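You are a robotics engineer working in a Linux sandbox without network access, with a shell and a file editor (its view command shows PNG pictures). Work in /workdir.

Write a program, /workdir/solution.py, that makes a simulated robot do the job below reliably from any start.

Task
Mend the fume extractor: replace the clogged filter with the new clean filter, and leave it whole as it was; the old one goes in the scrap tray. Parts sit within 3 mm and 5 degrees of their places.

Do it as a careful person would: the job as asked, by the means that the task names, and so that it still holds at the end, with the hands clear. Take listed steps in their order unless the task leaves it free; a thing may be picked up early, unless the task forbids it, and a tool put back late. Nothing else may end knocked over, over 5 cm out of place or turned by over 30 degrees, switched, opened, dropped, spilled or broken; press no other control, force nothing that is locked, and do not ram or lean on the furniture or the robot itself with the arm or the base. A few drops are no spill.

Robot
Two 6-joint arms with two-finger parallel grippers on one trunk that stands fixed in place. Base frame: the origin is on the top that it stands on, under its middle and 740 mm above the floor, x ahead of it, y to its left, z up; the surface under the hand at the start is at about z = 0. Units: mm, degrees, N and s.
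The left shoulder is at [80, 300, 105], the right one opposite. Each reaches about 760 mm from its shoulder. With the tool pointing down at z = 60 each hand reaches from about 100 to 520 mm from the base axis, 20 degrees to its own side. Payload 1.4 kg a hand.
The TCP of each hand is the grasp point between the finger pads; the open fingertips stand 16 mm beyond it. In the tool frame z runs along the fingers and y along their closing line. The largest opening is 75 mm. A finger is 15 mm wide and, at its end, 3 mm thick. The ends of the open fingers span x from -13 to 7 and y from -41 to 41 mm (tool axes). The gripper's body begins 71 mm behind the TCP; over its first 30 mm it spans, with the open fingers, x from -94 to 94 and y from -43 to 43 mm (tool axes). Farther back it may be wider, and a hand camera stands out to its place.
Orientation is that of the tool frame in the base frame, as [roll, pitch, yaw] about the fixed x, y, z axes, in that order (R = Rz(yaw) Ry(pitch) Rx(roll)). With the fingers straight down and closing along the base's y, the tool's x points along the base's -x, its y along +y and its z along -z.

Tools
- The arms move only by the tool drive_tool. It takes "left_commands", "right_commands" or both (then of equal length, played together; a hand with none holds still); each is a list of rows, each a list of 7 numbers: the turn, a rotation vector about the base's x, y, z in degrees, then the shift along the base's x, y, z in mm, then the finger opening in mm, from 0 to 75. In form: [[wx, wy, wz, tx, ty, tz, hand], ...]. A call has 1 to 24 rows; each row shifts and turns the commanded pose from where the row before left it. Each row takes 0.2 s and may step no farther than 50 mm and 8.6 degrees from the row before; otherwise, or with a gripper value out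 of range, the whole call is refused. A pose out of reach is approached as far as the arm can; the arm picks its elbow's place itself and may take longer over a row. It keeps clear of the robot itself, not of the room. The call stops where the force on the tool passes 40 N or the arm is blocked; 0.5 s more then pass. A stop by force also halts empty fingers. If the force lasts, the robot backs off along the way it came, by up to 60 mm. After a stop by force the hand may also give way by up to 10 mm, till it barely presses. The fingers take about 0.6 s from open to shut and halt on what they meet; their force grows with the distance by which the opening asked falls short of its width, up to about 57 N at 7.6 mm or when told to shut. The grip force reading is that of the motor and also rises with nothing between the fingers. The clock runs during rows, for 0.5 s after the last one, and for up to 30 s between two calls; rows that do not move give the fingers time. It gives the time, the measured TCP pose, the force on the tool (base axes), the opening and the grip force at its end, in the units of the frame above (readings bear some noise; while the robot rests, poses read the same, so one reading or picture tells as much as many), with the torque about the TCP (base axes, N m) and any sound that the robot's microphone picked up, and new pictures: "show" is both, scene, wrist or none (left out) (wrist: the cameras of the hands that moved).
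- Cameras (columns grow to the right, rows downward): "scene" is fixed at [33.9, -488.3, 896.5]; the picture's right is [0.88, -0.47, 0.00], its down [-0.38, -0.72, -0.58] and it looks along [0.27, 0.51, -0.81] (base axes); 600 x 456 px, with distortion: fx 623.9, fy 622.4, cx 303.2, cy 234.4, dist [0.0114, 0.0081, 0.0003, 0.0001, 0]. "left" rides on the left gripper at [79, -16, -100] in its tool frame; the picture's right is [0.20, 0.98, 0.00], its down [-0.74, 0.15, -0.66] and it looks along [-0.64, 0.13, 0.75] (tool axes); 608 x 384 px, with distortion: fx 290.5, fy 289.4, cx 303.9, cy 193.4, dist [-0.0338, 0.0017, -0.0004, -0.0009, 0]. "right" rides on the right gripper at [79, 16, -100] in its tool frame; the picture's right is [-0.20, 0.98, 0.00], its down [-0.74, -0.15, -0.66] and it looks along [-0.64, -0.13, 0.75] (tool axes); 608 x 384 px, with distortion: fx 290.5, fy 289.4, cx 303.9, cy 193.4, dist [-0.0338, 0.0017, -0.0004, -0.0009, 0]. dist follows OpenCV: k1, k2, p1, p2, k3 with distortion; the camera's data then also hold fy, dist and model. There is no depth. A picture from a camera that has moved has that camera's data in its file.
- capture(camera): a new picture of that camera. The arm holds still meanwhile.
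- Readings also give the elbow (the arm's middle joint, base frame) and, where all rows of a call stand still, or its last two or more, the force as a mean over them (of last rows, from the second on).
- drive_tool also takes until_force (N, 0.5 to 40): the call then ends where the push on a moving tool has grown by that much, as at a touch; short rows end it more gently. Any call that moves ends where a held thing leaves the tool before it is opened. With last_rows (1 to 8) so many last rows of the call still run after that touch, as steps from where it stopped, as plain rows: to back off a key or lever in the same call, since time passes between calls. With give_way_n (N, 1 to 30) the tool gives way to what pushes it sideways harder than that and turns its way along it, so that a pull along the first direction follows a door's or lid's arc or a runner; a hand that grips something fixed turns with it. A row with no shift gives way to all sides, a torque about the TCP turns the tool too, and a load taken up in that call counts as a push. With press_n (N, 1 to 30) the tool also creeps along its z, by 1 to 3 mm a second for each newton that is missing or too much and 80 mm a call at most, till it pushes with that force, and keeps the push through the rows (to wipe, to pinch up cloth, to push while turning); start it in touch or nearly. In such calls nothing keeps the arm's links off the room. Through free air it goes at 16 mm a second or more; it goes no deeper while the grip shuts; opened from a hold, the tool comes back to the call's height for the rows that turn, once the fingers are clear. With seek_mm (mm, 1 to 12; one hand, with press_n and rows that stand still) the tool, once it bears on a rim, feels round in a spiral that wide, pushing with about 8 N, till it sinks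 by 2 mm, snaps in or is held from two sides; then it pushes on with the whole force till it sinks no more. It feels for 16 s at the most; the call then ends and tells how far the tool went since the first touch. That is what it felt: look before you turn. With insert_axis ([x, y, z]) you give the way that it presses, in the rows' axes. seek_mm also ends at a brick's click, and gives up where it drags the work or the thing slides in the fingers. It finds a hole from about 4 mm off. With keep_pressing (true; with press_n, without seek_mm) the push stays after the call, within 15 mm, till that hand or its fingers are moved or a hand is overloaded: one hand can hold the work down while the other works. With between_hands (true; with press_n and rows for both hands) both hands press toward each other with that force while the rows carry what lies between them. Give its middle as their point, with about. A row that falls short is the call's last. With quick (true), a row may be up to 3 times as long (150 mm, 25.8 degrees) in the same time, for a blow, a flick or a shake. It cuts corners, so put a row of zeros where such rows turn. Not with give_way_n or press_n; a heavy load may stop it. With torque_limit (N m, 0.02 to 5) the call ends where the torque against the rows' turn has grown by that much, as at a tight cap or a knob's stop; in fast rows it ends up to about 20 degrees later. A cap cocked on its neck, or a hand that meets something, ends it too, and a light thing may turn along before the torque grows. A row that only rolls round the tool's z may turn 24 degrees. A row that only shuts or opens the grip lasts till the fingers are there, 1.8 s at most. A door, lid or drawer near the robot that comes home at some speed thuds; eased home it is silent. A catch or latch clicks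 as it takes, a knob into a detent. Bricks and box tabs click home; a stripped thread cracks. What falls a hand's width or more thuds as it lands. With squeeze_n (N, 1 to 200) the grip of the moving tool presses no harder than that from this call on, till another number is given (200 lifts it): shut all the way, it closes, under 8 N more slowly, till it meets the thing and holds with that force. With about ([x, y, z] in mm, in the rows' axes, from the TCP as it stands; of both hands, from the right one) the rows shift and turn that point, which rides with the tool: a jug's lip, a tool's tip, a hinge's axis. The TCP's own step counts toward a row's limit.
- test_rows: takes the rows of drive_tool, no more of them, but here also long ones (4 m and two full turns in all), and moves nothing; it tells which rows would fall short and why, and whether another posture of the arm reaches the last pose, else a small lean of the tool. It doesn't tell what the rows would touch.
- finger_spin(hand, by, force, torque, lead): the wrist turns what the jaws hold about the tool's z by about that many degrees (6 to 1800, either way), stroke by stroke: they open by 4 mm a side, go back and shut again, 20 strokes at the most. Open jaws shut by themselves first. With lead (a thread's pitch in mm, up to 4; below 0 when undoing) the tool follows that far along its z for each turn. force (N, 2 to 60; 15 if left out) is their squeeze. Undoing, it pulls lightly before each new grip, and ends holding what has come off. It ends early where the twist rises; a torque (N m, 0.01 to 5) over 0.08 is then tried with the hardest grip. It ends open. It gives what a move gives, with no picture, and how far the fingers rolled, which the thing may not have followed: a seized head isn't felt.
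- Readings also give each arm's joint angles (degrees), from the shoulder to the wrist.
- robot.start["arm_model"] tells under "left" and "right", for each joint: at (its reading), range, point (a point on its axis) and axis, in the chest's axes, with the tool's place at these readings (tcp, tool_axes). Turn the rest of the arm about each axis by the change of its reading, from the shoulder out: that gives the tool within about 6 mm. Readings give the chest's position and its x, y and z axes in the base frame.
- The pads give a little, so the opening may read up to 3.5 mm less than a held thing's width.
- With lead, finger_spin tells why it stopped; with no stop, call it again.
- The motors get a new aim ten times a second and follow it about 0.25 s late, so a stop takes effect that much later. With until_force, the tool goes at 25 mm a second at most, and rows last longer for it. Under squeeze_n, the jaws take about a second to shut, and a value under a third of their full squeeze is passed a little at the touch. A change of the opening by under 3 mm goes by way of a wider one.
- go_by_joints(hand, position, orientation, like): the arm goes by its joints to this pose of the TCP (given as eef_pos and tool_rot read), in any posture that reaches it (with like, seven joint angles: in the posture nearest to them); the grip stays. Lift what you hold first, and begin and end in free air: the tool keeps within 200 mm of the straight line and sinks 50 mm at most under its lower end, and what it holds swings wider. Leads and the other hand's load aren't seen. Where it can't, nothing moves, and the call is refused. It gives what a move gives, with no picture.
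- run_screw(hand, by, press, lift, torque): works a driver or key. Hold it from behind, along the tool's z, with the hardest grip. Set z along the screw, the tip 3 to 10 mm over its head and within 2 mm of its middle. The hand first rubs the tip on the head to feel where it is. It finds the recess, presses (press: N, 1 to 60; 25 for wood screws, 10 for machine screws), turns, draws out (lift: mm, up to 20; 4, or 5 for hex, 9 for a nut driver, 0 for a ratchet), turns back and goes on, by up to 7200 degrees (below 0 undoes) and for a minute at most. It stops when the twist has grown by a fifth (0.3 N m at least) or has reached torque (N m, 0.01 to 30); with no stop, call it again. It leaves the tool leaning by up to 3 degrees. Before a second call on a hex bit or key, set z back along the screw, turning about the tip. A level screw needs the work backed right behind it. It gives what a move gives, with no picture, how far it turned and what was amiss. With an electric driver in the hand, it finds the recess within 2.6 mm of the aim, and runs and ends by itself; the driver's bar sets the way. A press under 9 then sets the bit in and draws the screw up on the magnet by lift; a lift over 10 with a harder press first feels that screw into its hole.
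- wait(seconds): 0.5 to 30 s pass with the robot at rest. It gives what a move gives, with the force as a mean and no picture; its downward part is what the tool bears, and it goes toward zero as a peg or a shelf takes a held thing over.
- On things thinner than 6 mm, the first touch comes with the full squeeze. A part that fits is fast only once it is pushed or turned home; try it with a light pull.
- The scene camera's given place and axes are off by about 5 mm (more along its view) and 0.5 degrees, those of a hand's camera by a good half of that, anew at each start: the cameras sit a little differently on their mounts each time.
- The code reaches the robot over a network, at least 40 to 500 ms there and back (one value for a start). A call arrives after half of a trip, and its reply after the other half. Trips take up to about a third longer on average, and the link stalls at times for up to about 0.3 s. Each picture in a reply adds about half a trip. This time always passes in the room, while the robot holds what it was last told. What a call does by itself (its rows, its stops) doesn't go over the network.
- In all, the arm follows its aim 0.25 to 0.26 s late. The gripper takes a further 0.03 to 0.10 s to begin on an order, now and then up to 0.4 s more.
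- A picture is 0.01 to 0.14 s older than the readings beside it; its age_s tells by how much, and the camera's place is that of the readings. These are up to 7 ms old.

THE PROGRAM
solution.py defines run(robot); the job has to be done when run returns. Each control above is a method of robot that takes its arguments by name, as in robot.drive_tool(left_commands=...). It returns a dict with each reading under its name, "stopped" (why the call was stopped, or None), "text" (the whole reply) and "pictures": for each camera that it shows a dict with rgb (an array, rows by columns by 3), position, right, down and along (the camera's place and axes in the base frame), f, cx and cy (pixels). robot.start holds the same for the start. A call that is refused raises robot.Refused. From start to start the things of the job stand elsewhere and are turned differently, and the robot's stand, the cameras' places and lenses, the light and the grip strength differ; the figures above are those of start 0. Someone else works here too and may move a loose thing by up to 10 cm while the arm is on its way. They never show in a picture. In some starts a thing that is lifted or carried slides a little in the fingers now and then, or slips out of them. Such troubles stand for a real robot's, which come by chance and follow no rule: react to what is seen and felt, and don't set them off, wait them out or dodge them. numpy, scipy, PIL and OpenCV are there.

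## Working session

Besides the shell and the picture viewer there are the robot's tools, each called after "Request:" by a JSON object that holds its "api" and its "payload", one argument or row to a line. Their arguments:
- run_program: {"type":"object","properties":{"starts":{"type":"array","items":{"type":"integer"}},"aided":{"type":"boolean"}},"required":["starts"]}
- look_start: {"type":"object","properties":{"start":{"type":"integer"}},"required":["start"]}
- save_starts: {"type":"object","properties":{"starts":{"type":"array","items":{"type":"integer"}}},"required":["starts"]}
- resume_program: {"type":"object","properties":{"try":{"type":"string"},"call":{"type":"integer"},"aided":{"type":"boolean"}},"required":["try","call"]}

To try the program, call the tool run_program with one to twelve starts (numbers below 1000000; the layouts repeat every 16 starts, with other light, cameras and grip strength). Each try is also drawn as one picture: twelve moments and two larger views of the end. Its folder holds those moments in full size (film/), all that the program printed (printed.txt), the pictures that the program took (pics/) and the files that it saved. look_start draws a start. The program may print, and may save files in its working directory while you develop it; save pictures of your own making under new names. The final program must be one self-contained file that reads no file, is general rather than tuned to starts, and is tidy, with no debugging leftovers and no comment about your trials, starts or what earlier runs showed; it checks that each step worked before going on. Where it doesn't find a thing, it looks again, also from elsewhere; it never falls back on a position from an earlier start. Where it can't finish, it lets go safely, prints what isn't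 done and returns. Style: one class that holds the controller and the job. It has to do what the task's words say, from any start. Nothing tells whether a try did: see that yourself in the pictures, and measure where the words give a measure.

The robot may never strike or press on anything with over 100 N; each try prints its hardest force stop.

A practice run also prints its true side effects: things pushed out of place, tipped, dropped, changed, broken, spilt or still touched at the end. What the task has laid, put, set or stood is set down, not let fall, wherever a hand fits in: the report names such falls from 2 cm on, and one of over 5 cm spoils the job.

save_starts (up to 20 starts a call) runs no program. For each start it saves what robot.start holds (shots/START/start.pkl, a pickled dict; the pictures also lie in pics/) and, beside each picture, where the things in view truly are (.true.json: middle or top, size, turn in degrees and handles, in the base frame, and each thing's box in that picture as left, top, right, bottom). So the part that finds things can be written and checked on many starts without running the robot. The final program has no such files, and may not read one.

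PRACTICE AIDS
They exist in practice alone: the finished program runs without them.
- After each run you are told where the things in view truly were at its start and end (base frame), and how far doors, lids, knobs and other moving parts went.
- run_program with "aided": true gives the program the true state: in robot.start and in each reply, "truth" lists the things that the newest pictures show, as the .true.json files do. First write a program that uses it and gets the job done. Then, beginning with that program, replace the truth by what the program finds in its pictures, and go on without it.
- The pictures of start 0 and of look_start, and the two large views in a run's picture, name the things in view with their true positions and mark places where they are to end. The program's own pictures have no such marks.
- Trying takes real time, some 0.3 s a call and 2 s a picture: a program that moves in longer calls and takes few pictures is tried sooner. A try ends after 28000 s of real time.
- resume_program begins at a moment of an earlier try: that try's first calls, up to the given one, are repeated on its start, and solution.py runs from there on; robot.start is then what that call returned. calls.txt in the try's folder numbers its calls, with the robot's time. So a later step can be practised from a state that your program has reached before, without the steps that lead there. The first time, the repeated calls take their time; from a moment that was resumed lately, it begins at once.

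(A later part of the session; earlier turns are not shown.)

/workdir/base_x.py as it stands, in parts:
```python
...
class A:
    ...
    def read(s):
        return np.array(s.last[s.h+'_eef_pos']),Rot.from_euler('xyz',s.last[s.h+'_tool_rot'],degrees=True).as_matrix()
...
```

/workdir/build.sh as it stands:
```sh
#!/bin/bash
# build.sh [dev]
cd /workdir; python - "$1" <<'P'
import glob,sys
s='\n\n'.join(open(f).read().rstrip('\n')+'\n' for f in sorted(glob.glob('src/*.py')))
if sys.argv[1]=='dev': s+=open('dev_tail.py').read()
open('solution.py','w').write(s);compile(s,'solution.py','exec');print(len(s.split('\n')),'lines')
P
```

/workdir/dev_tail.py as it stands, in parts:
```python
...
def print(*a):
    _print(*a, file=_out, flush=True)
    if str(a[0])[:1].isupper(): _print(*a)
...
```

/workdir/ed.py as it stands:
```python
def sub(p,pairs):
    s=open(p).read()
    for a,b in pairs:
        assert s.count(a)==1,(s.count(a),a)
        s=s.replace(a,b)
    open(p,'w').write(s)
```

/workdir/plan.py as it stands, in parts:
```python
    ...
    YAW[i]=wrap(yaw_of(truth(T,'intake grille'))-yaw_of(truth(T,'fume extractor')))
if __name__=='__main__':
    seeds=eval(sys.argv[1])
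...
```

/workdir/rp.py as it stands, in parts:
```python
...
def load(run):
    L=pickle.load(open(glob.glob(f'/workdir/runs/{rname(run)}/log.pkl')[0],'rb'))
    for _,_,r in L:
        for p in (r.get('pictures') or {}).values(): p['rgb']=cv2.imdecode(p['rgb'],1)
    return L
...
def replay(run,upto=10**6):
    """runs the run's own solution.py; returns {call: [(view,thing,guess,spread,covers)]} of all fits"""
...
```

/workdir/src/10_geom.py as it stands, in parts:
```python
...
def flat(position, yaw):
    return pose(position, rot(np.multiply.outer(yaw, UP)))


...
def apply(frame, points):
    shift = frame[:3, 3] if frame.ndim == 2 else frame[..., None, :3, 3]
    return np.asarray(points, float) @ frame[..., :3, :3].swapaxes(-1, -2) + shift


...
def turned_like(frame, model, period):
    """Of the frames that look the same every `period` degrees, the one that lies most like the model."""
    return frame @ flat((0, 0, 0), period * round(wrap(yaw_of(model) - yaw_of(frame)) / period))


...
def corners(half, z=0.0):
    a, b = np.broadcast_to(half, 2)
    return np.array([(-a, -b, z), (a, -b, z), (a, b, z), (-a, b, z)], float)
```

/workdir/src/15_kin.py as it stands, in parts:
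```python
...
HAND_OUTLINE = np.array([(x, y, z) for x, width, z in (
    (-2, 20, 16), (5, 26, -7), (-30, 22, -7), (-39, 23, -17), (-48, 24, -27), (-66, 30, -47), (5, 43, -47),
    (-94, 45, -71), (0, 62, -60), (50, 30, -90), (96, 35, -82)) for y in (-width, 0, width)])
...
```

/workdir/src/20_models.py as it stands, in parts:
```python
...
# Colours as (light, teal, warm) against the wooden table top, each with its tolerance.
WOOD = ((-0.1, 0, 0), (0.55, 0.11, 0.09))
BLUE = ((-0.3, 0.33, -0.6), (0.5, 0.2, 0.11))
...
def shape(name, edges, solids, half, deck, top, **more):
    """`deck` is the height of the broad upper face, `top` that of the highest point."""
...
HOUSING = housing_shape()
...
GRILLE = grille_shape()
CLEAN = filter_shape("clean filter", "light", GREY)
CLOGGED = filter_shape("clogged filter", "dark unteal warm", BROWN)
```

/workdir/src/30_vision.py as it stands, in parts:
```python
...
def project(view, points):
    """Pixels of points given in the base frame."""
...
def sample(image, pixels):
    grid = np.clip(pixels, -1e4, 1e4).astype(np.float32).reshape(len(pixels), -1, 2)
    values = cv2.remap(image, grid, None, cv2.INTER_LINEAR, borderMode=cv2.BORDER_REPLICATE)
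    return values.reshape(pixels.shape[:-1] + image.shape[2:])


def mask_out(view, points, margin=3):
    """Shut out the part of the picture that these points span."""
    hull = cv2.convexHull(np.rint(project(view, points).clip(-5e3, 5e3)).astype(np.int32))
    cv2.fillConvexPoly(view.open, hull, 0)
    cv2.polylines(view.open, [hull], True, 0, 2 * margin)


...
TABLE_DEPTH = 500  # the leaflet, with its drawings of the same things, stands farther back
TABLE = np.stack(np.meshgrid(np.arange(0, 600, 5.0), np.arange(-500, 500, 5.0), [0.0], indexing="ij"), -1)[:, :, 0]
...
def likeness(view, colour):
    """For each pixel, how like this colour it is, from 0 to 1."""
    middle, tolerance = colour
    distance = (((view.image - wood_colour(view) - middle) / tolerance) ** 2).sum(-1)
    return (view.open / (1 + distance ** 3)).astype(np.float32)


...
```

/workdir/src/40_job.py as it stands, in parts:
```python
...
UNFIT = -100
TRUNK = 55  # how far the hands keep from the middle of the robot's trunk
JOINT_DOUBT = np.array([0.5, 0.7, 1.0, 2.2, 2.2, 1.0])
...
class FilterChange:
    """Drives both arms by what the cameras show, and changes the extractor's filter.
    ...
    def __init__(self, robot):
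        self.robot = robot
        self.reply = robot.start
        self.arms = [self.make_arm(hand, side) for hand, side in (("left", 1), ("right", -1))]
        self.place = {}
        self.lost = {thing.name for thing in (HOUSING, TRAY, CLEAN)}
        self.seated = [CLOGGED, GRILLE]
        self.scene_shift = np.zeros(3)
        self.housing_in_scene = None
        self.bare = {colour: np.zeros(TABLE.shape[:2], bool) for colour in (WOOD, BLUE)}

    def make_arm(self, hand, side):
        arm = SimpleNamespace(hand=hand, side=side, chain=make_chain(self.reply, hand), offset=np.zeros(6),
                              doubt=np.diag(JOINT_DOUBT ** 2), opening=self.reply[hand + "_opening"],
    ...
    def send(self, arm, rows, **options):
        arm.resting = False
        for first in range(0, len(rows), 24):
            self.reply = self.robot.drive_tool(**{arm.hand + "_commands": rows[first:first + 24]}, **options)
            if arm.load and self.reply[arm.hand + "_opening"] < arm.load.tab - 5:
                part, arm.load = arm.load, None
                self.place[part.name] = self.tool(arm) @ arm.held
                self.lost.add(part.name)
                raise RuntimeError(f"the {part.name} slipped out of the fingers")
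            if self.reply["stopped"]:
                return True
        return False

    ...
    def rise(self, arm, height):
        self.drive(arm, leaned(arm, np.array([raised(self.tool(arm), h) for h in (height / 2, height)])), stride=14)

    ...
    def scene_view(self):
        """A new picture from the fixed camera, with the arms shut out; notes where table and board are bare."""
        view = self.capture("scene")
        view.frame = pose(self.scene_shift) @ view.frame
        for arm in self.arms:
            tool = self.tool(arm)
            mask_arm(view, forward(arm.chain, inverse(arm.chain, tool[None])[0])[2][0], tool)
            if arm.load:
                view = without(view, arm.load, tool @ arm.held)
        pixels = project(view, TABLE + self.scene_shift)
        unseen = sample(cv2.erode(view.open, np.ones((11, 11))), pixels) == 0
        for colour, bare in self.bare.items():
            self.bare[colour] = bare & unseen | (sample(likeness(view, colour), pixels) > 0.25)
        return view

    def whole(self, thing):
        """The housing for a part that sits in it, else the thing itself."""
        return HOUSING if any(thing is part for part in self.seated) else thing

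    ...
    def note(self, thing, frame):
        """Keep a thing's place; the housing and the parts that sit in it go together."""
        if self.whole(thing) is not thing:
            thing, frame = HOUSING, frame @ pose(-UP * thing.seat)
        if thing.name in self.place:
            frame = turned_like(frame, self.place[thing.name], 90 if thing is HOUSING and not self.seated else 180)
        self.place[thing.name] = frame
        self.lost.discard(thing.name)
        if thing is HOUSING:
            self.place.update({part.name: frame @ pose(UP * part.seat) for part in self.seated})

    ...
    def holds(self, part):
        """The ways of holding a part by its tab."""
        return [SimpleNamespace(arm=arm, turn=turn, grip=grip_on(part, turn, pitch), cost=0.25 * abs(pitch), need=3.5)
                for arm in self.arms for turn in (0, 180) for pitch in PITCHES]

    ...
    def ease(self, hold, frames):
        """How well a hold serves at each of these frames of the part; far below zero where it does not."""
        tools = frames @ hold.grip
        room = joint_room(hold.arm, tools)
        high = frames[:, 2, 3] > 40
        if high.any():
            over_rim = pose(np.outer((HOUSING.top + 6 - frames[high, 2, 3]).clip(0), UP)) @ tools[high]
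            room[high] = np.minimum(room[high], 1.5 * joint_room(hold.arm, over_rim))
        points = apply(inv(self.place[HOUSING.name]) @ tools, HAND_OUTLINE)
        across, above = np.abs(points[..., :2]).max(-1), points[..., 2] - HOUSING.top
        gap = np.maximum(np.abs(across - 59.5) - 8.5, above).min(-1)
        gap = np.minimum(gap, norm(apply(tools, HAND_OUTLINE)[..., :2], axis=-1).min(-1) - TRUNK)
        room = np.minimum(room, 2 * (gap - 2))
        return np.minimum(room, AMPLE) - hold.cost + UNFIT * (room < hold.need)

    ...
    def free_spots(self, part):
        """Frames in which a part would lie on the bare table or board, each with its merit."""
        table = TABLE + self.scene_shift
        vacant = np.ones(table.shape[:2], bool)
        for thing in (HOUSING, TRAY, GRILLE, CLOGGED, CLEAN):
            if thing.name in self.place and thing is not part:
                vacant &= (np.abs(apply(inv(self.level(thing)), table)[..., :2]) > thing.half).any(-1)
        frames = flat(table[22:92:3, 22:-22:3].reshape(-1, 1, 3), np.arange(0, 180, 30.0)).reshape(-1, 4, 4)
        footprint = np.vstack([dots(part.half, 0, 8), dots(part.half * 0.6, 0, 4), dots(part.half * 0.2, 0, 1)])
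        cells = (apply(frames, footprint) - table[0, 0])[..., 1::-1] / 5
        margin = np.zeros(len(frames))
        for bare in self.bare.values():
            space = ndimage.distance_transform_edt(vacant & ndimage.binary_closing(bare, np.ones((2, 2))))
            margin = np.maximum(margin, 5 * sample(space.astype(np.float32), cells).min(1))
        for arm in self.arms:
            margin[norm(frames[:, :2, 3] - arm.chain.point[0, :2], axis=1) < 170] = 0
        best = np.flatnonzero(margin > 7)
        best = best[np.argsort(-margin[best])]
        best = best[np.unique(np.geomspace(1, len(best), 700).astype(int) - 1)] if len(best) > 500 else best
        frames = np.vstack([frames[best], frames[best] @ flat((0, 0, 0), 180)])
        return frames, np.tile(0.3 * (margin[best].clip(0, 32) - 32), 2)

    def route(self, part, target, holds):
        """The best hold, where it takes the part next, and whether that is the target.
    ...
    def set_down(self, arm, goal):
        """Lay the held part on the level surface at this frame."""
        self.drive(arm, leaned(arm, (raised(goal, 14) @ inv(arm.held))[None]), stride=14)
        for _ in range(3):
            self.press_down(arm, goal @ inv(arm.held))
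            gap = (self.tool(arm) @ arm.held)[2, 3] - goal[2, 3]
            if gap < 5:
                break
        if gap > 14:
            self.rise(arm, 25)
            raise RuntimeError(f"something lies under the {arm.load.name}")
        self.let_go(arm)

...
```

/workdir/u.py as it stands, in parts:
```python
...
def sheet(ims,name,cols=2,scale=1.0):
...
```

View /workdir/v/a.png

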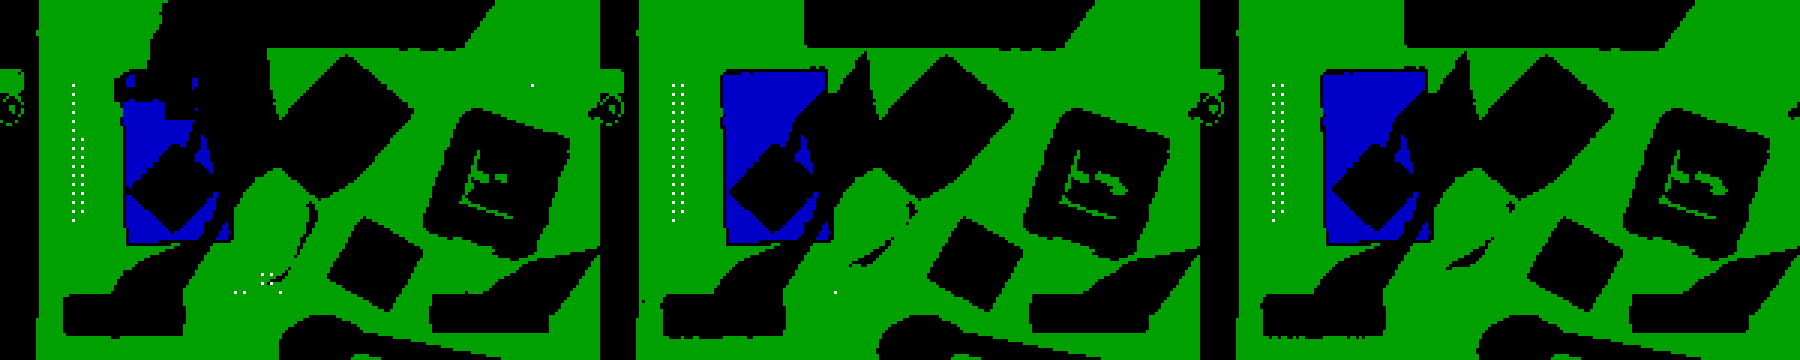

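```bash
cd /workdir && python - <<'E'
from ed import sub
sub('src/40_job.py',[
('''        self.bare = {colour: np.zeros(TABLE.shape[:2], bool) for colour in (WOOD, BLUE)}
''','''        self.bare = {colour: np.zeros(TABLE.shape[:2], bool) for colour in (WOOD, BLUE)}
        self.unseen = (TABLE[..., 0] < TABLE_DEPTH - 40) & (np.abs(TABLE[..., 1]) < 420)
        self.bad_spots = []
'''),
('''        pixels = project(view, TABLE + self.scene_shift)
        unseen = sample(cv2.erode(view.open, np.ones((11, 11))), pixels) == 0
        for colour, bare in self.bare.items():
            self.bare[colour] = bare & unseen | (sample(likeness(view, colour), pixels) > 0.25)
        return view
''','''        mask_out(view, np.vstack([corners(18, 70), corners(18, 0.7 * view.frame[2, 3])]))
        pixels = project(view, TABLE + self.scene_shift)
        hid = sample(cv2.erode(view.open, np.ones((27, 27))), pixels) == 0
        for colour, bare in self.bare.items():
            self.bare[colour] = bare & hid | (sample(likeness(view, colour), pixels) > 0.25)
        self.unseen &= hid & ~self.bare[WOOD] & ~self.bare[BLUE]
        return view
'''),
('''with the arms shut out; notes where table and board are bare."""''','''with the robot shut out; notes where table and board are bare."""'''),
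('''            frame = turned_like(frame, self.place[thing.name], 90 if thing is HOUSING and not self.seated else 180)
''','''            period = 90 if thing is HOUSING and self.whole(GRILLE) is GRILLE else 180
            frame = turned_like(frame, self.place[thing.name], period)
'''),
('''        gap = np.minimum(gap, norm(apply(tools, HAND_OUTLINE)[..., :2], axis=-1).min(-1) - TRUNK)
        room = np.minimum(room, 2 * (gap - 2))
''','''        gap = np.minimum(gap, norm(apply(tools, HAND_OUTLINE)[..., :2], axis=-1).min(-1) - TRUNK)
        room = np.minimum(room, (gap - 2) * np.where(high, 2, 0.35))
'''),
("TRUNK = 55  # how far the hands keep from the middle of the robot's trunk","TRUNK = 50  # radius of the foot of the robot's trunk"),
('''        vacant = np.ones(table.shape[:2], bool)
''','''        vacant = norm(table, axis=-1) > TRUNK + 10
'''),
('''        margin = np.zeros(len(frames))
        for bare in self.bare.values():
            space = ndimage.distance_transform_edt(vacant & ndimage.binary_closing(bare, np.ones((2, 2))))
            margin = np.maximum(margin, 5 * sample(space.astype(np.float32), cells).min(1))
        for arm in self.arms:
            margin[norm(frames[:, :2, 3] - arm.chain.point[0, :2], axis=1) < 170] = 0
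        best = np.flatnonzero(margin > 7)
        best = best[np.argsort(-margin[best])]
        best = best[np.unique(np.geomspace(1, len(best), 700).astype(int) - 1)] if len(best) > 500 else best
        frames = np.vstack([frames[best], frames[best] @ flat((0, 0, 0), 180)])
        return frames, np.tile(0.3 * (margin[best].clip(0, 32) - 32), 2)
''','''        margin = np.zeros(len(frames))
        for bare in (self.bare[WOOD] | self.unseen, self.bare[BLUE]):
            space = ndimage.distance_transform_edt(vacant & ndimage.binary_closing(bare, np.ones((4, 4))))
            margin = np.maximum(margin, 5 * sample(space.astype(np.float32), cells).min(1))
        for middle, radius in [(arm.chain.point[0], 170) for arm in self.arms] + [(bad, 35) for bad in self.bad_spots]:
            margin[norm(frames[:, :2, 3] - middle[:2], axis=1) < radius] = 0
        merit = 0.3 * (margin.clip(0, 32) - 32) - 8 * sample(self.unseen.astype(np.float32), cells).mean(1)
        best = np.flatnonzero(margin > 7)
        best = best[np.argsort(-merit[best])]
        best = best[np.unique(np.geomspace(1, len(best), 1500).astype(int) - 1)] if len(best) > 700 else best
        return np.vstack([frames[best], frames[best] @ flat((0, 0, 0), 180)]), np.tile(merit[best], 2)
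'''),
('''        if gap > 14:
            self.rise(arm, 25)
''','''        if gap > 14:
            self.bad_spots.append(goal[:3, 3])
            self.rise(arm, 25)
'''),
])
sub('plan.py',[("    out=[]\n","    c.unseen[:]=False;out=[]\n")])
E
cat > t22.py <<'E'
"""re-plan with the current source on logged scene pictures"""
from rp import *
def state(run,upto):
    F,o=replay(run,upto);L=load(run)
    class R:
        start=L[0][2]
        class Refused(Exception):pass
        def capture(s,camera):return s.pic
    r=R();c=FilterChange(r);c.rest=lambda but=None:None
    for a,b in zip(c.arms,o.arms):a.offset=b.offset
    for k,(n,a,rep) in enumerate(L[:upto+1]):
        if n=='drive_tool':c.reply=rep
        elif n=='capture' and a['camera']=='scene':r.pic=rep;c.scene_view()
    c.place=o.place;c.scene_shift=o.scene_shift;c.lost=o.lost
    byname={t.name:t for t in(GRILLE,CLEAN,CLOGGED)}
    c.seated=[byname[t.name] for t in o.seated]
    c.scene_view=lambda:None
    return c
def show(c,part):
    b=list(c.bare.values());im=np.zeros(b[0].shape+(3,),np.uint8);im[c.unseen]=90;im[b[0]]=(0,160,0);im[b[1]]=(200,0,0)
    sp,_=c.free_spots(part)
    for p in sp[:,:2,3]-c.scene_shift[:2]: im[int(round(p[0]/5)),int(round(p[1]/5+100))]=255
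    return cv2.resize(im[::-1,::-1],None,fx=2.5,fy=2.5,interpolation=0)
if __name__=='__main__':
    ims=[]
    for run,upto,part,tg in (((8,1),52,CLEAN,HOUSING),((8,8),10,GRILLE,None),((8,0),10,GRILLE,None),((7,3),10,GRILLE,None),((8,6),10,GRILLE,None),((8,7),10,GRILLE,None)):
        try:c=state(run,upto)
        except Exception as e:print(run,e);continue
        t=time.time();p=c.route(part,tg,c.holds(part));print(run,p.hold.arm.hand,p.value,p.goal[:3,3],time.time()-t);ims.append(show(c,part))
    sheet(ims,'a',3,1)
E
python t22.py
```

```text
(8, 1) left 2.4551943273318013 [176.5  57.6   0. ] 1.513551950454712
(8, 8) left 2.9854339085802355 [120.8 141.    0. ] 0.5689489841461182
(8, 0) right 2.336314448315118 [140.8 131.8   0. ] 0.904482364654541Traceback (most recent call last):
  File "/workdir/t22.py", line 29, in <module>
    t=time.time();p=c.route(part,tg,c.holds(part));print(run,p.hold.arm.hand,p.value,p.goal[:3,3],time.time()-t);ims.append(show(c,part))
                    ~~~~~~~^^^^^^^^^^^^^^^^^^^^^^^
  File "/workdir/src/40_job.py", line 342, in route
    source = self.place[part.name]
             ~~~~~~~~~~^^^^^^^^^^^
KeyError: 'grille'
```

View /workdir/v/a.png

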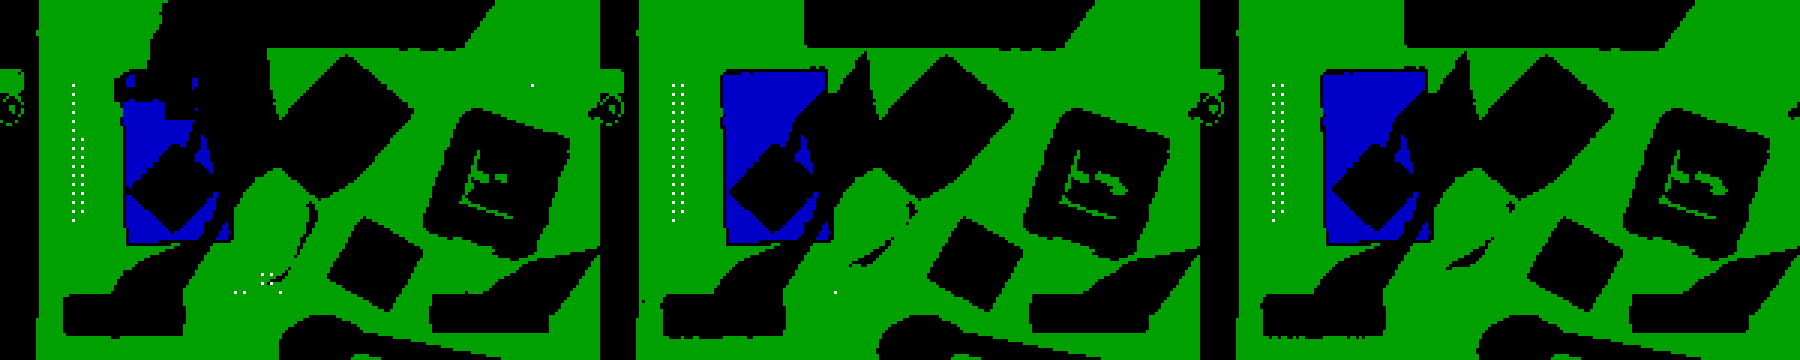

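```bash
cd /workdir && sed -i 's/((7,3),10,/((7,3),20,/' t22.py && python t22.py
```

```text
(8, 1) left 2.4551943273318013 [176.5  57.6   0. ] 1.4077939987182617
(8, 8) left 2.9854339085802355 [120.8 141.    0. ] 0.5341920852661133
(8, 0) right 2.336314448315118 [140.8 131.8   0. ] 0.8058598041534424
(7, 3) left 3.062302087334384 [298.3 175.6   0. ] 1.4475226402282715
(8, 6) right 4.623150934999206 [136.  -78.2   0. ] 1.3794732093811035
(8, 7) right 4.638140615626343 [180.7  47.1   0. ] 1.6090424060821533
```

View /workdir/v/a.png

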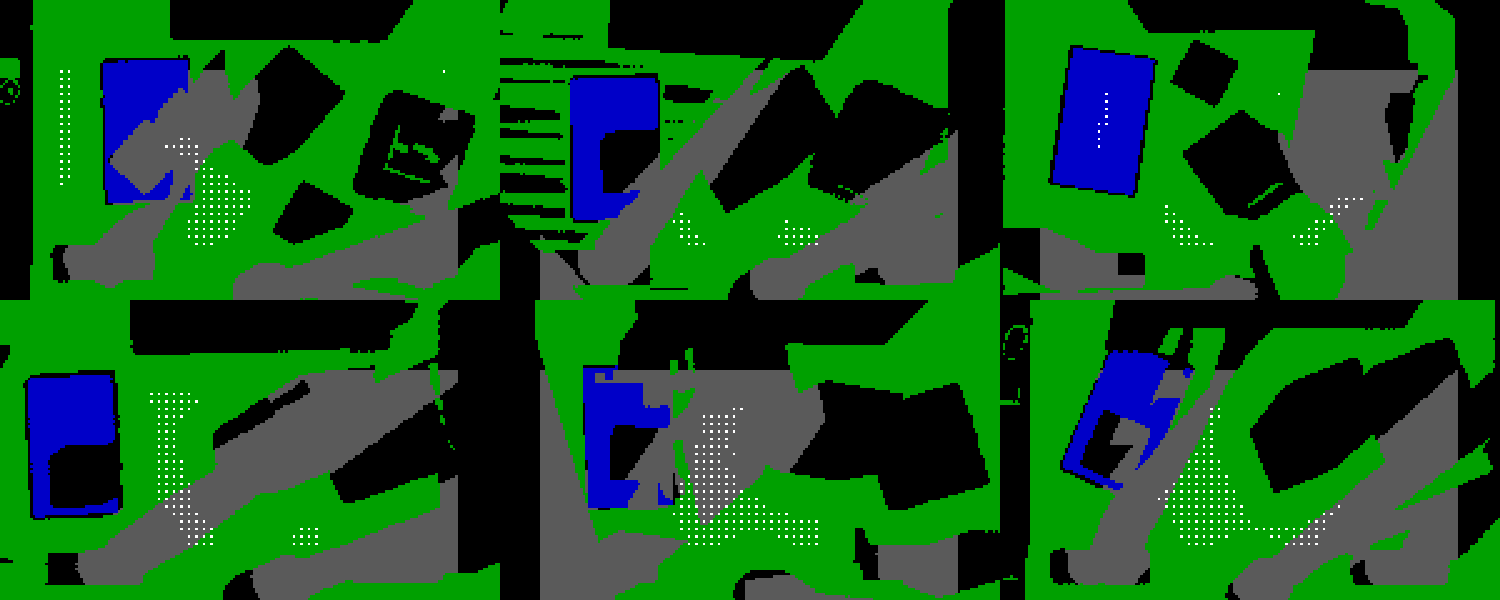

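```bash
cd /workdir && sed -i 's/WOOD = ((-0.1, 0, 0), (0.55, 0.11, 0.09))/WOOD = ((-0.05, 0.01, 0), (0.65, 0.14, 0.105))/' src/20_models.py && OMP_NUM_THREADS=1 python plan.py "[0]" && ./build.sh dev && cat > res.py <<'E'
"""compact summary of a run number from the dev logs"""
import glob,sys,re
for d in sorted(glob.glob('/workdir/runs/%03d_*'%int(sys.argv[1])),key=lambda d:int(d.split('start')[1])):
    L=open(d+'/dev.txt').read().split('\n')
    print('==',d.split('/')[-1])
    for l in L:
        if l[:1].isupper() or 'thud' in l or 'Error' in l or (len(sys.argv)>2 and ' route ' in l): print('  ',l[:150])
E
```

```text
0/0 griR0[2](155,135) cloR0[10] cleL-8[8] griR0[10]
1/0 griR-8[2](170,-75) cloR-8[8] cleL0[1](110,90) cleR-8[8] griR-8[8]
2/0 griL0[5](350,105) cloR0[10] cleL0[10] griL0[10]
3/0 griR0[3](200,150) cloR-8[8] cleL-8[8] griR0[9]
4/0 griR-8[2](155,-75) cloR-8[7] cleL-8[8] griR-8[8]
5/0 griL0[3](215,105) cloR-24[4] cleL8[8] griL0[9]
6/0 griR0[5](125,-90) cloR0[10] cleL0[5](290,75) cleR0[10] griR0[10]
7/0 griR0[5](230,75) cloR0[10] cleL-16[6] griR0[10]
8/0 griR-8[1](125,-105) cloR-8[8] cleL-8[8] griR-8[8]
9/0 griL0[-1](155,0) cloL0[9] cleL0[9] griL0[10]
10/0 griR0[1](110,90) cloR0[10] cleR-16[6] griR0[10]
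11/0 griR0[4](230,-285) cloR0[10] cleL-8[7] griR0[10]
12/0 griR0[3](200,-120) cloR-8[8] cleL0[2](230,45) cleR-8[8] griR0[9]
13/0 griR0[1](125,75) cloR0[10] cleL-16[6] griR0[10]
14/0 griL-8[3](185,120) cloL-8[2](155,-60) cloR0[10] cleL-8[8] griL-8[8]
15/0 griR8[2](215,-105) cloR8[5] cleL-16[6] griR8[8]
1233 lines
```

Request:
{"api": "run_program", "payload": {
  "starts": [1,8,9,10,12,14],
  "aided": true
}}

```text
start 1: the program ran to its end; ended at 213 s after 144 calls; force stops 0; side effects: none; picture: runs/009_start1/film.png
truly, at the start (base frame, mm): fume extractor middle [342.0, -13.0, 46.0], turned -131.0 degrees; clean filter middle [264.0, 223.0, 22.0], turned -44.0 degrees; intake grille middle [342.0, -13.0, 100.0], turned -131.0 degrees; clogged filter middle [342.0, -13.0, 67.0], turned -131.0 degrees; scrap top [265.0, -298.0, 4.0], turned -109.0 degrees; blue parts board middle [319.0, 216.0, 5.0], turned -89.0 degrees; scrap tray middle [265.0, -298.0, 14.0], turned -109.0 degrees; blue plug middle [269.0, 540.0, 6.0], turned 90.0 degrees; extractor leaflet middle [593.0, -43.0, 133.0], turned -91.0 degrees; red plug middle [227.0, 552.0, 6.0], turned 90.0 degrees; orange t-shirt middle [464.0, -609.0, 39.0], its own corners (two of the hem, then the upper outer ends) [[440.0, -549.0, 5.0], [487.0, -600.0, 5.0], [454.0, -717.0, 5.0], [425.0, -634.0, 5.0]], the middle of its top edge [443.0, -625.0, 81.0], 17% lying open; washing basket middle [372.0, -628.0, 43.0], turned -90.0 degrees; orange plug middle [185.0, 580.0, 6.0], turned 90.0 degrees; green plug middle [143.0, 545.0, 6.0], turned 90.0 degrees; green t-shirt middle [257.0, -638.0, 39.0], its own corners (two of the hem, then the upper outer ends) [[338.0, -643.0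, 6.0], [262.0, -661.0, 5.0], [241.0, -540.0, 5.0], [318.0, -711.0, 7.0]], the middle of its top edge [165.0, -585.0, 6.0], 17% lying open; white plug middle [101.0, 569.0, 6.0], turned 90.0 degrees
truly, at the end (base frame, mm): fume extractor middle [342.0, -13.0, 46.0], turned -131.0 degrees; clean filter middle [342.0, -14.0, 67.0], turned -131.0 degrees; intake grille middle [342.0, -13.0, 100.0], turned -131.0 degrees; clogged filter middle [268.0, -302.0, 21.0], turned 160.0 degrees; scrap top [265.0, -298.0, 4.0], turned -109.0 degrees; scrap tray middle [265.0, -298.0, 14.0], turned -109.0 degrees; blue parts board middle [319.0, 216.0, 5.0], turned -89.0 degrees; blue plug middle [269.0, 540.0, 6.0], turned 90.0 degrees; red plug middle [227.0, 552.0, 6.0], turned 90.0 degrees; green plug middle [143.0, 545.0, 6.0], turned 90.0 degrees; orange plug middle [185.0, 580.0, 6.0], turned 90.0 degrees; white plug middle [101.0, 569.0, 6.0], turned 90.0 degrees; green t-shirt middle [257.0, -638.0, 39.0], its own corners (two of the hem, then the upper outer ends) [[338.0, -643.0, 6.0], [262.0, -661.0, 5.0], [241.0, -540.0, 5.0], [318.0, -711.0, 7.0]], the middle of its top edge [165.0, -585.0, 6.0], 17% lying open; washing basket middle [372.0, -628.0, 43.0], turned -90.0 degrees; orange t-shirt middle [464.0, -609.0, 39.0], its own corners (two of the hem, then the upper outer ends) [[440.0, -549.0, 5.0], [487.0, -600.0, 5.0], [454.0, -717.0, 5.0], [425.0, -634.0, 5.0]], the middle of its top edge [443.0, -625.0, 81.0], 17% lying open; extractor leaflet middle [593.0, -43.0, 133.0], turned -91.0 degrees
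Trying again: the clogged filter slipped out of the fingers.
Trying again: the clean filter has moved.
The filter is changed.

start 8: the program ran to its end; ended at 149 s after 107 calls; force stops 0; side effects: none; picture: runs/009_start8/film.png
truly, at the start (base frame, mm): fume extractor middle [259.0, 29.0, 46.0], turned -59.0 degrees; clean filter middle [258.0, 252.0, 22.0], turned 3.0 degrees; intake grille middle [259.0, 29.0, 100.0], turned -59.0 degrees; clogged filter middle [259.0, 29.0, 67.0], turned -59.0 degrees; scrap top [280.0, -223.0, 4.0], turned -116.0 degrees; blue parts board middle [294.0, 276.0, 5.0], turned -89.0 degrees; scrap tray middle [280.0, -223.0, 14.0], turned -116.0 degrees; orange t-shirt middle [464.0, -509.0, 39.0], its own corners (two of the hem, then the upper outer ends) [[440.0, -449.0, 5.0], [487.0, -500.0, 5.0], [454.0, -617.0, 5.0], [425.0, -534.0, 5.0]], the middle of its top edge [443.0, -525.0, 81.0], 17% lying open; washing basket middle [372.0, -528.0, 43.0], turned -90.0 degrees; extractor leaflet middle [576.0, 71.0, 133.0], turned -94.0 degrees; green t-shirt middle [257.0, -538.0, 39.0], its own corners (two of the hem, then the upper outer ends) [[338.0, -543.0, 6.0], [262.0, -561.0, 5.0], [241.0, -440.0, 5.0], [318.0, -611.0, 7.0]], the middle of its top edge [165.0, -485.0, 6.0], 17% lying open; blue plug middle [269.0, 640.0, 6.0], turned 90.0 degrees
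truly, at the end (base frame, mm): fume extractor middle [259.0, 29.0, 46.0], turned -59.0 degrees; clean filter middle [259.0, 30.0, 67.0], turned -59.0 degrees; intake grille middle [259.0, 29.0, 100.0], turned -59.0 degrees; clogged filter middle [277.0, -228.0, 21.0], turned 64.0 degrees; scrap top [280.0, -223.0, 4.0], turned -116.0 degrees; blue parts board middle [294.0, 276.0, 5.0], turned -89.0 degrees; scrap tray middle [280.0, -223.0, 14.0], turned -116.0 degrees; green t-shirt middle [257.0, -538.0, 39.0], its own corners (two of the hem, then the upper outer ends) [[338.0, -543.0, 6.0], [262.0, -561.0, 5.0], [241.0, -440.0, 5.0], [318.0, -611.0, 7.0]], the middle of its top edge [165.0, -485.0, 6.0], 17% lying open; washing basket middle [372.0, -528.0, 43.0], turned -90.0 degrees; orange t-shirt middle [464.0, -509.0, 39.0], its own corners (two of the hem, then the upper outer ends) [[440.0, -449.0, 5.0], [487.0, -500.0, 5.0], [454.0, -617.0, 5.0], [425.0, -534.0, 5.0]], the middle of its top edge [443.0, -525.0, 81.0], 17% lying open; blue plug middle [269.0, 640.0, 6.0], turned 90.0 degrees; extractor leaflet middle [576.0, 71.0, 133.0], turned -94.0 degrees
The filter is changed.

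start 9: the program ran to its end; ended at 164 s after 105 calls; force stops 0; side effects: none; picture: runs/009_start9/film.png
truly, at the start (base frame, mm): fume extractor middle [249.0, 143.0, 46.0], turned -77.0 degrees; clean filter middle [403.0, 181.0, 17.0], turned 84.0 degrees; intake grille middle [249.0, 143.0, 100.0], turned -77.0 degrees; clogged filter middle [249.0, 143.0, 67.0], turned -77.0 degrees; scrap top [292.0, -137.0, 4.0], turned -75.0 degrees; orange t-shirt middle [464.0, -409.0, 39.0], its own corners (two of the hem, then the upper outer ends) [[440.0, -349.0, 5.0], [487.0, -400.0, 5.0], [454.0, -517.0, 5.0], [425.0, -434.0, 5.0]], the middle of its top edge [443.0, -425.0, 81.0], 17% lying open; washing basket middle [372.0, -428.0, 43.0], turned -90.0 degrees; green t-shirt middle [257.0, -438.0, 39.0], its own corners (two of the hem, then the upper outer ends) [[338.0, -443.0, 6.0], [262.0, -461.0, 5.0], [241.0, -340.0, 5.0], [318.0, -511.0, 7.0]], the middle of its top edge [165.0, -385.0, 6.0], 17% lying open; blue parts board middle [289.0, 455.0, 5.0], turned -106.0 degrees; scrap tray middle [292.0, -137.0, 14.0], turned -75.0 degrees; extractor leaflet middle [585.0, 135.0, 133.0], turned -89.0 degrees
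truly, at the end (base frame, mm): fume extractor middle [249.0, 143.0, 46.0], turned -77.0 degrees; clean filter middle [248.0, 143.0, 67.0], turned -77.0 degrees; intake grille middle [249.0, 143.0, 100.0], turned -76.0 degrees; clogged filter middle [291.0, -129.0, 21.0], turned -165.0 degrees; scrap top [292.0, -137.0, 4.0], turned -75.0 degrees; green t-shirt middle [257.0, -438.0, 39.0], its own corners (two of the hem, then the upper outer ends) [[338.0, -443.0, 6.0], [262.0, -461.0, 5.0], [241.0, -340.0, 5.0], [318.0, -511.0, 7.0]], the middle of its top edge [165.0, -385.0, 6.0], 17% lying open; blue parts board middle [289.0, 455.0, 5.0], turned -106.0 degrees; washing basket middle [372.0, -428.0, 43.0], turned -90.0 degrees; scrap tray middle [292.0, -137.0, 14.0], turned -75.0 degrees; orange t-shirt middle [464.0, -409.0, 39.0], its own corners (two of the hem, then the upper outer ends) [[440.0, -349.0, 5.0], [487.0, -400.0, 5.0], [454.0, -517.0, 5.0], [425.0, -434.0, 5.0]], the middle of its top edge [443.0, -425.0, 81.0], 17% lying open; extractor leaflet middle [585.0, 135.0, 133.0], turned -89.0 degrees; blue plug middle [269.0, 740.0, 6.0], turned 90.0 degrees; red plug middle [227.0, 752.0, 6.0], turned 90.0 degrees
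The filter is changed.

start 10: the program ran to its end; ended at 151 s after 109 calls; force stops 0; side effects: none; picture: runs/009_start10/film.png
truly, at the start (base frame, mm): fume extractor middle [282.0, -125.0, 46.0], turned -70.0 degrees; clean filter middle [269.0, 157.0, 22.0], turned 11.0 degrees; intake grille middle [282.0, -125.0, 100.0], turned -70.0 degrees; clogged filter middle [282.0, -125.0, 67.0], turned -70.0 degrees; scrap top [305.0, -361.0, 4.0], turned -96.0 degrees; scrap tray middle [305.0, -361.0, 14.0], turned -96.0 degrees; blue parts board middle [343.0, 165.0, 5.0], turned -79.0 degrees; blue plug middle [319.0, 490.0, 6.0], turned 90.0 degrees; extractor leaflet middle [638.0, -98.0, 133.0], turned -90.0 degrees; orange t-shirt middle [514.0, -659.0, 39.0], its own corners (two of the hem, then the upper outer ends) [[490.0, -599.0, 5.0], [537.0, -650.0, 5.0], [504.0, -767.0, 5.0], [475.0, -684.0, 5.0]], the middle of its top edge [493.0, -675.0, 81.0], 17% lying open; washing basket middle [422.0, -678.0, 43.0], turned -90.0 degrees; green t-shirt middle [307.0, -688.0, 39.0], its own corners (two of the hem, then the upper outer ends) [[388.0, -693.0, 6.0], [312.0, -711.0, 5.0], [291.0, -590.0, 5.0], [368.0, -761.0, 7.0]], the middle of its top edge [215.0, -635.0, 6.0], 17% lying open
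truly, at the end (base frame, mm): fume extractor middle [282.0, -124.0, 46.0], turned -70.0 degrees; clean filter middle [281.0, -124.0, 67.0], turned 110.0 degrees; intake grille middle [282.0, -124.0, 100.0], turned -70.0 degrees; clogged filter middle [302.0, -367.0, 21.0], turned -96.0 degrees; scrap top [305.0, -361.0, 4.0], turned -96.0 degrees; scrap tray middle [305.0, -361.0, 14.0], turned -96.0 degrees; green plug middle [193.0, 495.0, 6.0], turned 90.0 degrees; red plug middle [277.0, 502.0, 6.0], turned 90.0 degrees; blue plug middle [319.0, 490.0, 6.0], turned 90.0 degrees; orange plug middle [235.0, 530.0, 6.0], turned 90.0 degrees; blue parts board middle [343.0, 165.0, 5.0], turned -79.0 degrees; white plug middle [151.0, 519.0, 6.0], turned 90.0 degrees; green t-shirt middle [307.0, -688.0, 39.0], its own corners (two of the hem, then the upper outer ends) [[388.0, -693.0, 6.0], [312.0, -711.0, 5.0], [291.0, -590.0, 5.0], [368.0, -761.0, 7.0]], the middle of its top edge [215.0, -635.0, 6.0], 17% lying open; washing basket middle [422.0, -678.0, 43.0], turned -90.0 degrees; orange t-shirt middle [514.0, -659.0, 39.0], its own corners (two of the hem, then the upper outer ends) [[490.0, -599.0, 5.0], [537.0, -650.0, 5.0], [504.0, -767.0, 5.0], [475.0, -684.0, 5.0]], the middle of its top edge [493.0, -675.0, 81.0], 17% lying open
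Trying again: the grille is not where it was.
The filter is changed.

start 12: the program ran to its end; ended at 194 s after 127 calls; force stops 0; side effects: none; picture: runs/009_start12/film.png
truly, at the start (base frame, mm): fume extractor middle [372.0, -125.0, 46.0], turned -103.0 degrees; clean filter middle [342.0, 217.0, 22.0], turned 88.0 degrees; intake grille middle [372.0, -125.0, 100.0], turned -103.0 degrees; clogged filter middle [372.0, -125.0, 67.0], turned -103.0 degrees; scrap top [364.0, -363.0, 4.0], turned -75.0 degrees; scrap tray middle [364.0, -363.0, 14.0], turned -75.0 degrees; blue parts board middle [348.0, 197.0, 5.0], turned -109.0 degrees; blue plug middle [319.0, 490.0, 6.0], turned 90.0 degrees; extractor leaflet middle [645.0, -96.0, 133.0], turned -89.0 degrees; orange t-shirt middle [514.0, -659.0, 39.0], its own corners (two of the hem, then the upper outer ends) [[490.0, -599.0, 5.0], [537.0, -650.0, 5.0], [504.0, -767.0, 5.0], [475.0, -684.0, 5.0]], the middle of its top edge [493.0, -675.0, 81.0], 17% lying open; washing basket middle [422.0, -678.0, 43.0], turned -90.0 degrees; green t-shirt middle [307.0, -688.0, 39.0], its own corners (two of the hem, then the upper outer ends) [[388.0, -693.0, 6.0], [312.0, -711.0, 5.0], [291.0, -590.0, 5.0], [368.0, -761.0, 7.0]], the middle of its top edge [215.0, -635.0, 6.0], 17% lying open
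truly, at the end (base frame, mm): fume extractor middle [372.0, -125.0, 46.0], turned -103.0 degrees; clean filter middle [371.0, -126.0, 67.0], turned -103.0 degrees; intake grille middle [372.0, -125.0, 100.0], turned -103.0 degrees; clogged filter middle [362.0, -361.0, 21.0], turned 105.0 degrees; scrap top [364.0, -363.0, 4.0], turned -75.0 degrees; scrap tray middle [364.0, -363.0, 14.0], turned -75.0 degrees; blue parts board middle [348.0, 197.0, 5.0], turned -109.0 degrees; green t-shirt middle [307.0, -688.0, 39.0], its own corners (two of the hem, then the upper outer ends) [[388.0, -693.0, 6.0], [312.0, -711.0, 5.0], [291.0, -590.0, 5.0], [368.0, -761.0, 7.0]], the middle of its top edge [215.0, -635.0, 6.0], 17% lying open; washing basket middle [422.0, -678.0, 43.0], turned -90.0 degrees; orange t-shirt middle [514.0, -659.0, 39.0], its own corners (two of the hem, then the upper outer ends) [[490.0, -599.0, 5.0], [537.0, -650.0, 5.0], [504.0, -767.0, 5.0], [475.0, -684.0, 5.0]], the middle of its top edge [493.0, -675.0, 81.0], 17% lying open
The filter is changed.

start 14: the program ran to its end; ended at 266 s after 160 calls; force stops 0; side effects: none; picture: runs/009_start14/film.png
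truly, at the start (base frame, mm): fume extractor middle [334.0, 54.0, 46.0], turned -27.0 degrees; clean filter middle [284.0, 333.0, 22.0], turned -73.0 degrees; intake grille middle [334.0, 54.0, 100.0], turned -27.0 degrees; clogged filter middle [334.0, 54.0, 67.0], turned -27.0 degrees; scrap top [348.0, -166.0, 4.0], turned -89.0 degrees; blue parts board middle [353.0, 354.0, 5.0], turned -73.0 degrees; scrap tray middle [348.0, -166.0, 14.0], turned -89.0 degrees; washing basket middle [422.0, -528.0, 43.0], turned -90.0 degrees; orange t-shirt middle [514.0, -509.0, 39.0], its own corners (two of the hem, then the upper outer ends) [[490.0, -449.0, 5.0], [537.0, -500.0, 5.0], [504.0, -617.0, 5.0], [475.0, -534.0, 5.0]], the middle of its top edge [493.0, -525.0, 81.0], 17% lying open; green t-shirt middle [307.0, -538.0, 39.0], its own corners (two of the hem, then the upper outer ends) [[388.0, -543.0, 6.0], [312.0, -561.0, 5.0], [291.0, -440.0, 5.0], [368.0, -611.0, 7.0]], the middle of its top edge [215.0, -485.0, 6.0], 17% lying open; extractor leaflet middle [624.0, -34.0, 133.0], turned -84.0 degrees; blue plug middle [319.0, 640.0, 6.0], turned 90.0 degrees; red plug middle [277.0, 652.0, 6.0], turned 90.0 degrees; green plug middle [193.0, 645.0, 6.0], turned 90.0 degrees; orange plug middle [235.0, 680.0, 6.0], turned 90.0 degrees
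truly, at the end (base frame, mm): fume extractor middle [334.0, 54.0, 46.0], turned -27.0 degrees; clean filter middle [334.0, 55.0, 67.0], turned 153.0 degrees; intake grille middle [334.0, 54.0, 100.0], turned -27.0 degrees; clogged filter middle [351.0, -171.0, 21.0], turned -89.0 degrees; scrap top [348.0, -166.0, 4.0], turned -89.0 degrees; blue parts board middle [353.0, 354.0, 5.0], turned -73.0 degrees; green t-shirt middle [307.0, -538.0, 39.0], its own corners (two of the hem, then the upper outer ends) [[388.0, -543.0, 6.0], [312.0, -561.0, 5.0], [291.0, -440.0, 5.0], [368.0, -611.0, 7.0]], the middle of its top edge [215.0, -485.0, 6.0], 17% lying open; scrap tray middle [348.0, -166.0, 14.0], turned -89.0 degrees; washing basket middle [422.0, -528.0, 43.0], turned -90.0 degrees; orange t-shirt middle [514.0, -509.0, 39.0], its own corners (two of the hem, then the upper outer ends) [[490.0, -449.0, 5.0], [537.0, -500.0, 5.0], [504.0, -617.0, 5.0], [475.0, -534.0, 5.0]], the middle of its top edge [493.0, -525.0, 81.0], 17% lying open; blue plug middle [319.0, 640.0, 6.0], turned 90.0 degrees; green plug middle [193.0, 645.0, 6.0], turned 90.0 degrees; red plug middle [277.0, 652.0, 6.0], turned 90.0 degrees; orange plug middle [235.0, 680.0, 6.0], turned 90.0 degrees; white plug middle [151.0, 669.0, 6.0], turned 90.0 degrees
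Trying again: the grille slipped out of the fingers.
The filter is changed.
```

```bash
cd /workdir; for r in 008_start4 009_start1 009_start10 009_start14; do echo == $r; grep -B5 -A9 "^Trying" runs/$r/dev.txt | cut -c1-150; done
```

```text
== 008_start4
  #37 t69 clogged s0.56 n320 at [329.9  18.4  50.7] tilt 0.3 yaw 73.4 | tip [-0.3 -1.3 12.9]
  #39 t71 clogged s0.59 n313 at [328.9  19.1  50.6] tilt 0.5 yaw 73.5 | tip [-0.6 -1.1  3.5]
#40 t74 shut 9.1 59.7
#42 t76 route clogged filter right pitch -17 value 10.5 goal [ 357.3 -227.     4. ] 87 True
   #43 stopped in row 16 (right hand): the held thing left the tool  [-1.0, 0.3, 0.0]
Trying again: the clogged filter slipped out of the fingers.
#46 t81 found clogged filter [ 323.1 -220.3    3.1] 76/0
#46 t81 route clogged filter right pitch 0 value 10.5 goal [ 357.3 -227.     4. ] 87 True
  #48 t86 clogged s0.51 n150 at [ 340.  -210.9    1.5] tilt 1.8 yaw 77.9 | tip [-36.5  14.9  64.6]
  cal right [ 0.  -0.1 -0.3 -2.4 -0.2  0. ] z 2.1 tilt 0.6 [13.7  2.6 -1.9]
#48 t86 route clogged filter right pitch 0 value 12.6 goal [ 357.3 -227.     4. ] 87 True
  #50 t89 clogged s0.53 n158 at [ 345.5 -206.9    2.7] tilt 0.4 yaw 77.5 | tip [-1.   2.2 27.1]
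  #52 t91 clogged s0.55 n156 at [ 346.  -207.7    2.9] tilt 0.4 yaw 77.3 | tip [ 1.8 -1.4 13.3]
  #54 t94 clogged s0.52 n151 at [ 346.  -207.1    2.7] tilt 0.6 yaw 77.4 | tip [ 0.  -0.6  1.9]
#55 t96 shut 9.1 59.9
== 009_start1
#29 t45 route clogged filter right pitch -8 value 10.5 goal [ 258.4 -300.7    4. ] 71 True
  #31 t49 clogged s0.75 n329 at [334.6 -15.   50.9] tilt 0.1 yaw -130.4 | tip [ 0.2 -0.7 31. ]
  #33 t50 clogged s0.74 n316 at [335.2 -15.1  50.5] tilt 0.1 yaw -130.5 | tip [-0.6  1.1 12.5]
  #35 t52 clogged s0.71 n311 at [334.7 -14.1  50.8] tilt 0.0 yaw -130.3 | tip [0.2 1.2 2.1]
#36 t54 shut 9.0 51.4
Trying again: the clogged filter slipped out of the fingers.
#40 t56 found clogged filter [334.5 -17.6  61.5] -130/13
#41 t56 route clogged filter right pitch -24 value 4.2 goal [ 258.4 -300.7    4. ] 161 True
  #43 t64 clogged s0.69 n134 at [334.7 -17.2  61.8] tilt 12.8 yaw -130.4 | tip [34.4 -0.5 51.7]
  cal right [0.  0.1 0.3 2.4 1.2 0. ] z 61.8 tilt 12.8 [-8.3 -4.2  0.8]
#43 t64 route clogged filter right pitch -24 value 6.3 goal [ 258.4 -300.7    4. ] 161 True
  #45 t67 clogged s0.70 n145 at [333.7 -16.7  61.9] tilt 13.0 yaw -130.5 | tip [ 0.8  2.1 34.6]
  #47 t68 clogged s0.70 n144 at [333.1 -16.3  62.2] tilt 12.7 yaw -130.4 | tip [-2.6  2.  11. ]
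  #49 t70 clogged s0.69 n136 at [332.8 -15.8  62.4] tilt 12.6 yaw -130.5 | tip [0.2 1.3 4. ]
#50 t72 shut 9.0 51.3
--
#78 t115 let go 131.6  86.8   2.1  -0.2  -0.0 120.0
  #81 t118 clean f s0.81 n164 at [131.7  87.1   1.3] tilt 1.0 yaw 120.2 | tip [-1.1 -0.5 44.1]
#81 t118 route clean filter right pitch -8 value 8.4 goal [334.7 -14.1  50. ] 50 True
  #85 t131 clean f s0.89 n128 at [ 66.2 128.7   3.3] tilt 1.0 yaw 119.7 | tip [-91.8 -38.6  59.8]
  cal right [0.  0.1 0.4 2.9 0.9 0.1] z 2.6 tilt 0.3 [-10.8  -1.6   2.6]
Trying again: the clean filter has moved.
#85 t131 route clean filter right pitch -8 value 8.4 goal [334.7 -14.1  50. ] 50 True
  #87 t135 clean f s0.81 n161 at [ 65.3 127.1   3.9] tilt 0.5 yaw 119.7 | tip [-20.7   1.1  51.6]
  cal right [0.  0.2 0.5 3.1 0.8 0.1] z 3.2 tilt 0.2 [-10.2  -1.4   3.2]
#87 t135 route clean filter right pitch -8 value 10.5 goal [334.7 -14.1  50. ] 50 True
  #89 t137 clean f s0.79 n164 at [ 64.5 125.8   3.4] tilt 0.1 yaw 119.8 | tip [-2.5  1.5 32.9]
  #91 t139 clean f s0.75 n159 at [ 64.4 125.8   3.5] tilt 0.2 yaw 119.8 | tip [ 1.6 -0.6 14.3]
  #93 t141 clean f s0.73 n154 at [ 64.7 125.7   3.6] tilt 0.2 yaw 119.8 | tip [ 0.9 -0.2  2.6]
#94 t143 shut 9.0 50.8
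#96 t144 route clean filter right pitch -9 value 10.5 goal [334.7 -14.1  50. ] 50 True
== 009_start10
  #73 t100 extract s0.69 n221 at [ 278.5 -121.4   -1.1] tilt 0.6 yaw 111.5
#73 t100 route grille right pitch 0 value 10.5 goal [ 277.6 -121.7   86. ] 112 True
  #75 t104 grille s0.63 n324 at [433.6 -28.4  -2.3] tilt 1.1 yaw 120.3 | tip [-23.3  -2.7  73.9]
  cal right [ 0.   0.3 -0.2  1.3  0.1 -0. ] z -0.7 tilt 0.4 [-4.1  4.2 -0.7]
#75 t104 route grille right pitch 0 value 12.6 goal [ 277.6 -121.7   86. ] 112 True
Trying again: the grille is not where it was.
#80 t107 found grille [441.   12.3  -1. ] 119/0
#80 t107 route grille right pitch 0 value 10.5 goal [ 277.6 -121.7   86. ] 112 True
  #83 t119 grille s0.71 n292 at [441.9  11.5  -1.2] tilt 1.4 yaw 119.1 | tip [27.2 -2.  65.7]
  cal right [ 0.   0.1 -0.1  1.6  0.7 -0.1] z -0.8 tilt 0.6 [-5.1  0.6 -0.8]
#83 t119 route grille right pitch 0 value 12.6 goal [ 277.6 -121.7   86. ] 112 True
  #85 t122 grille s0.73 n290 at [442.1   5.6  -0.1] tilt 0.7 yaw 119.0 | tip [ 2.8 -1.3 28.9]
  #87 t124 grille s0.72 n273 at [442.1   5.6  -0. ] tilt 0.7 yaw 119.0 | tip [-1.4 -0.2  9.9]
  #89 t125 grille s0.72 n266 at [441.8   6.   -0.1] tilt 0.6 yaw 118.9 | tip [-1.1  0.9  2. ]
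#90 t127 shut 11.1 58.2
== 009_start14
  #14 t24 grille s0.79 n372 at [326.5  55.8  87. ] tilt 0.3 yaw 153.9 | tip [-0.7  1.2 11.4]
  #16 t27 grille s0.75 n356 at [326.9  55.6  87.4] tilt 0.4 yaw 153.8 | tip [ 1.3 -0.9  1.4]
#17 t29 shut 11.0 56.3
   #18 None ['heard: pop'] [-0.3, 1.0, -1.3]
#20 t31 route grille left pitch 0 value 3.7 goal [134.9 107.7   0. ] 150 True
Trying again: the grille slipped out of the fingers.
#26 t40 found grille [131.8 104.1   0.9] 149/0
#27 t40 route grille left pitch 0 value 4.4 goal [134.9 107.7   0. ] 150 True
  #29 t48 grille s0.68 n302 at [132.3 105.    1.1] tilt 0.5 yaw 149.5 | tip [22.   1.3 58.5]
  cal left [ 0.  -0.  -0.   2.   0.2  0.1] z 1.3 tilt 0.2 [-5.4 -0.2  1.3]
#30 t48 route grille left pitch 0 value 4.3 goal [134.9 107.7   0. ] 150 True
  #32 t53 grille s0.71 n299 at [133.9 103.7   1.3] tilt 0.2 yaw 149.7 | tip [ 0.4  1.4 29.6]
  #34 t55 grille s0.71 n278 at [133.4 103.6   1.1] tilt 0.3 yaw 149.7 | tip [ 0.1 -0.7 12.2]
  #36 t57 grille s0.70 n265 at [133.2 103.4   1.1] tilt 0.3 yaw 149.8 | tip [-0.3 -0.5  3. ]
#37 t60 shut 11.0 56.0
```

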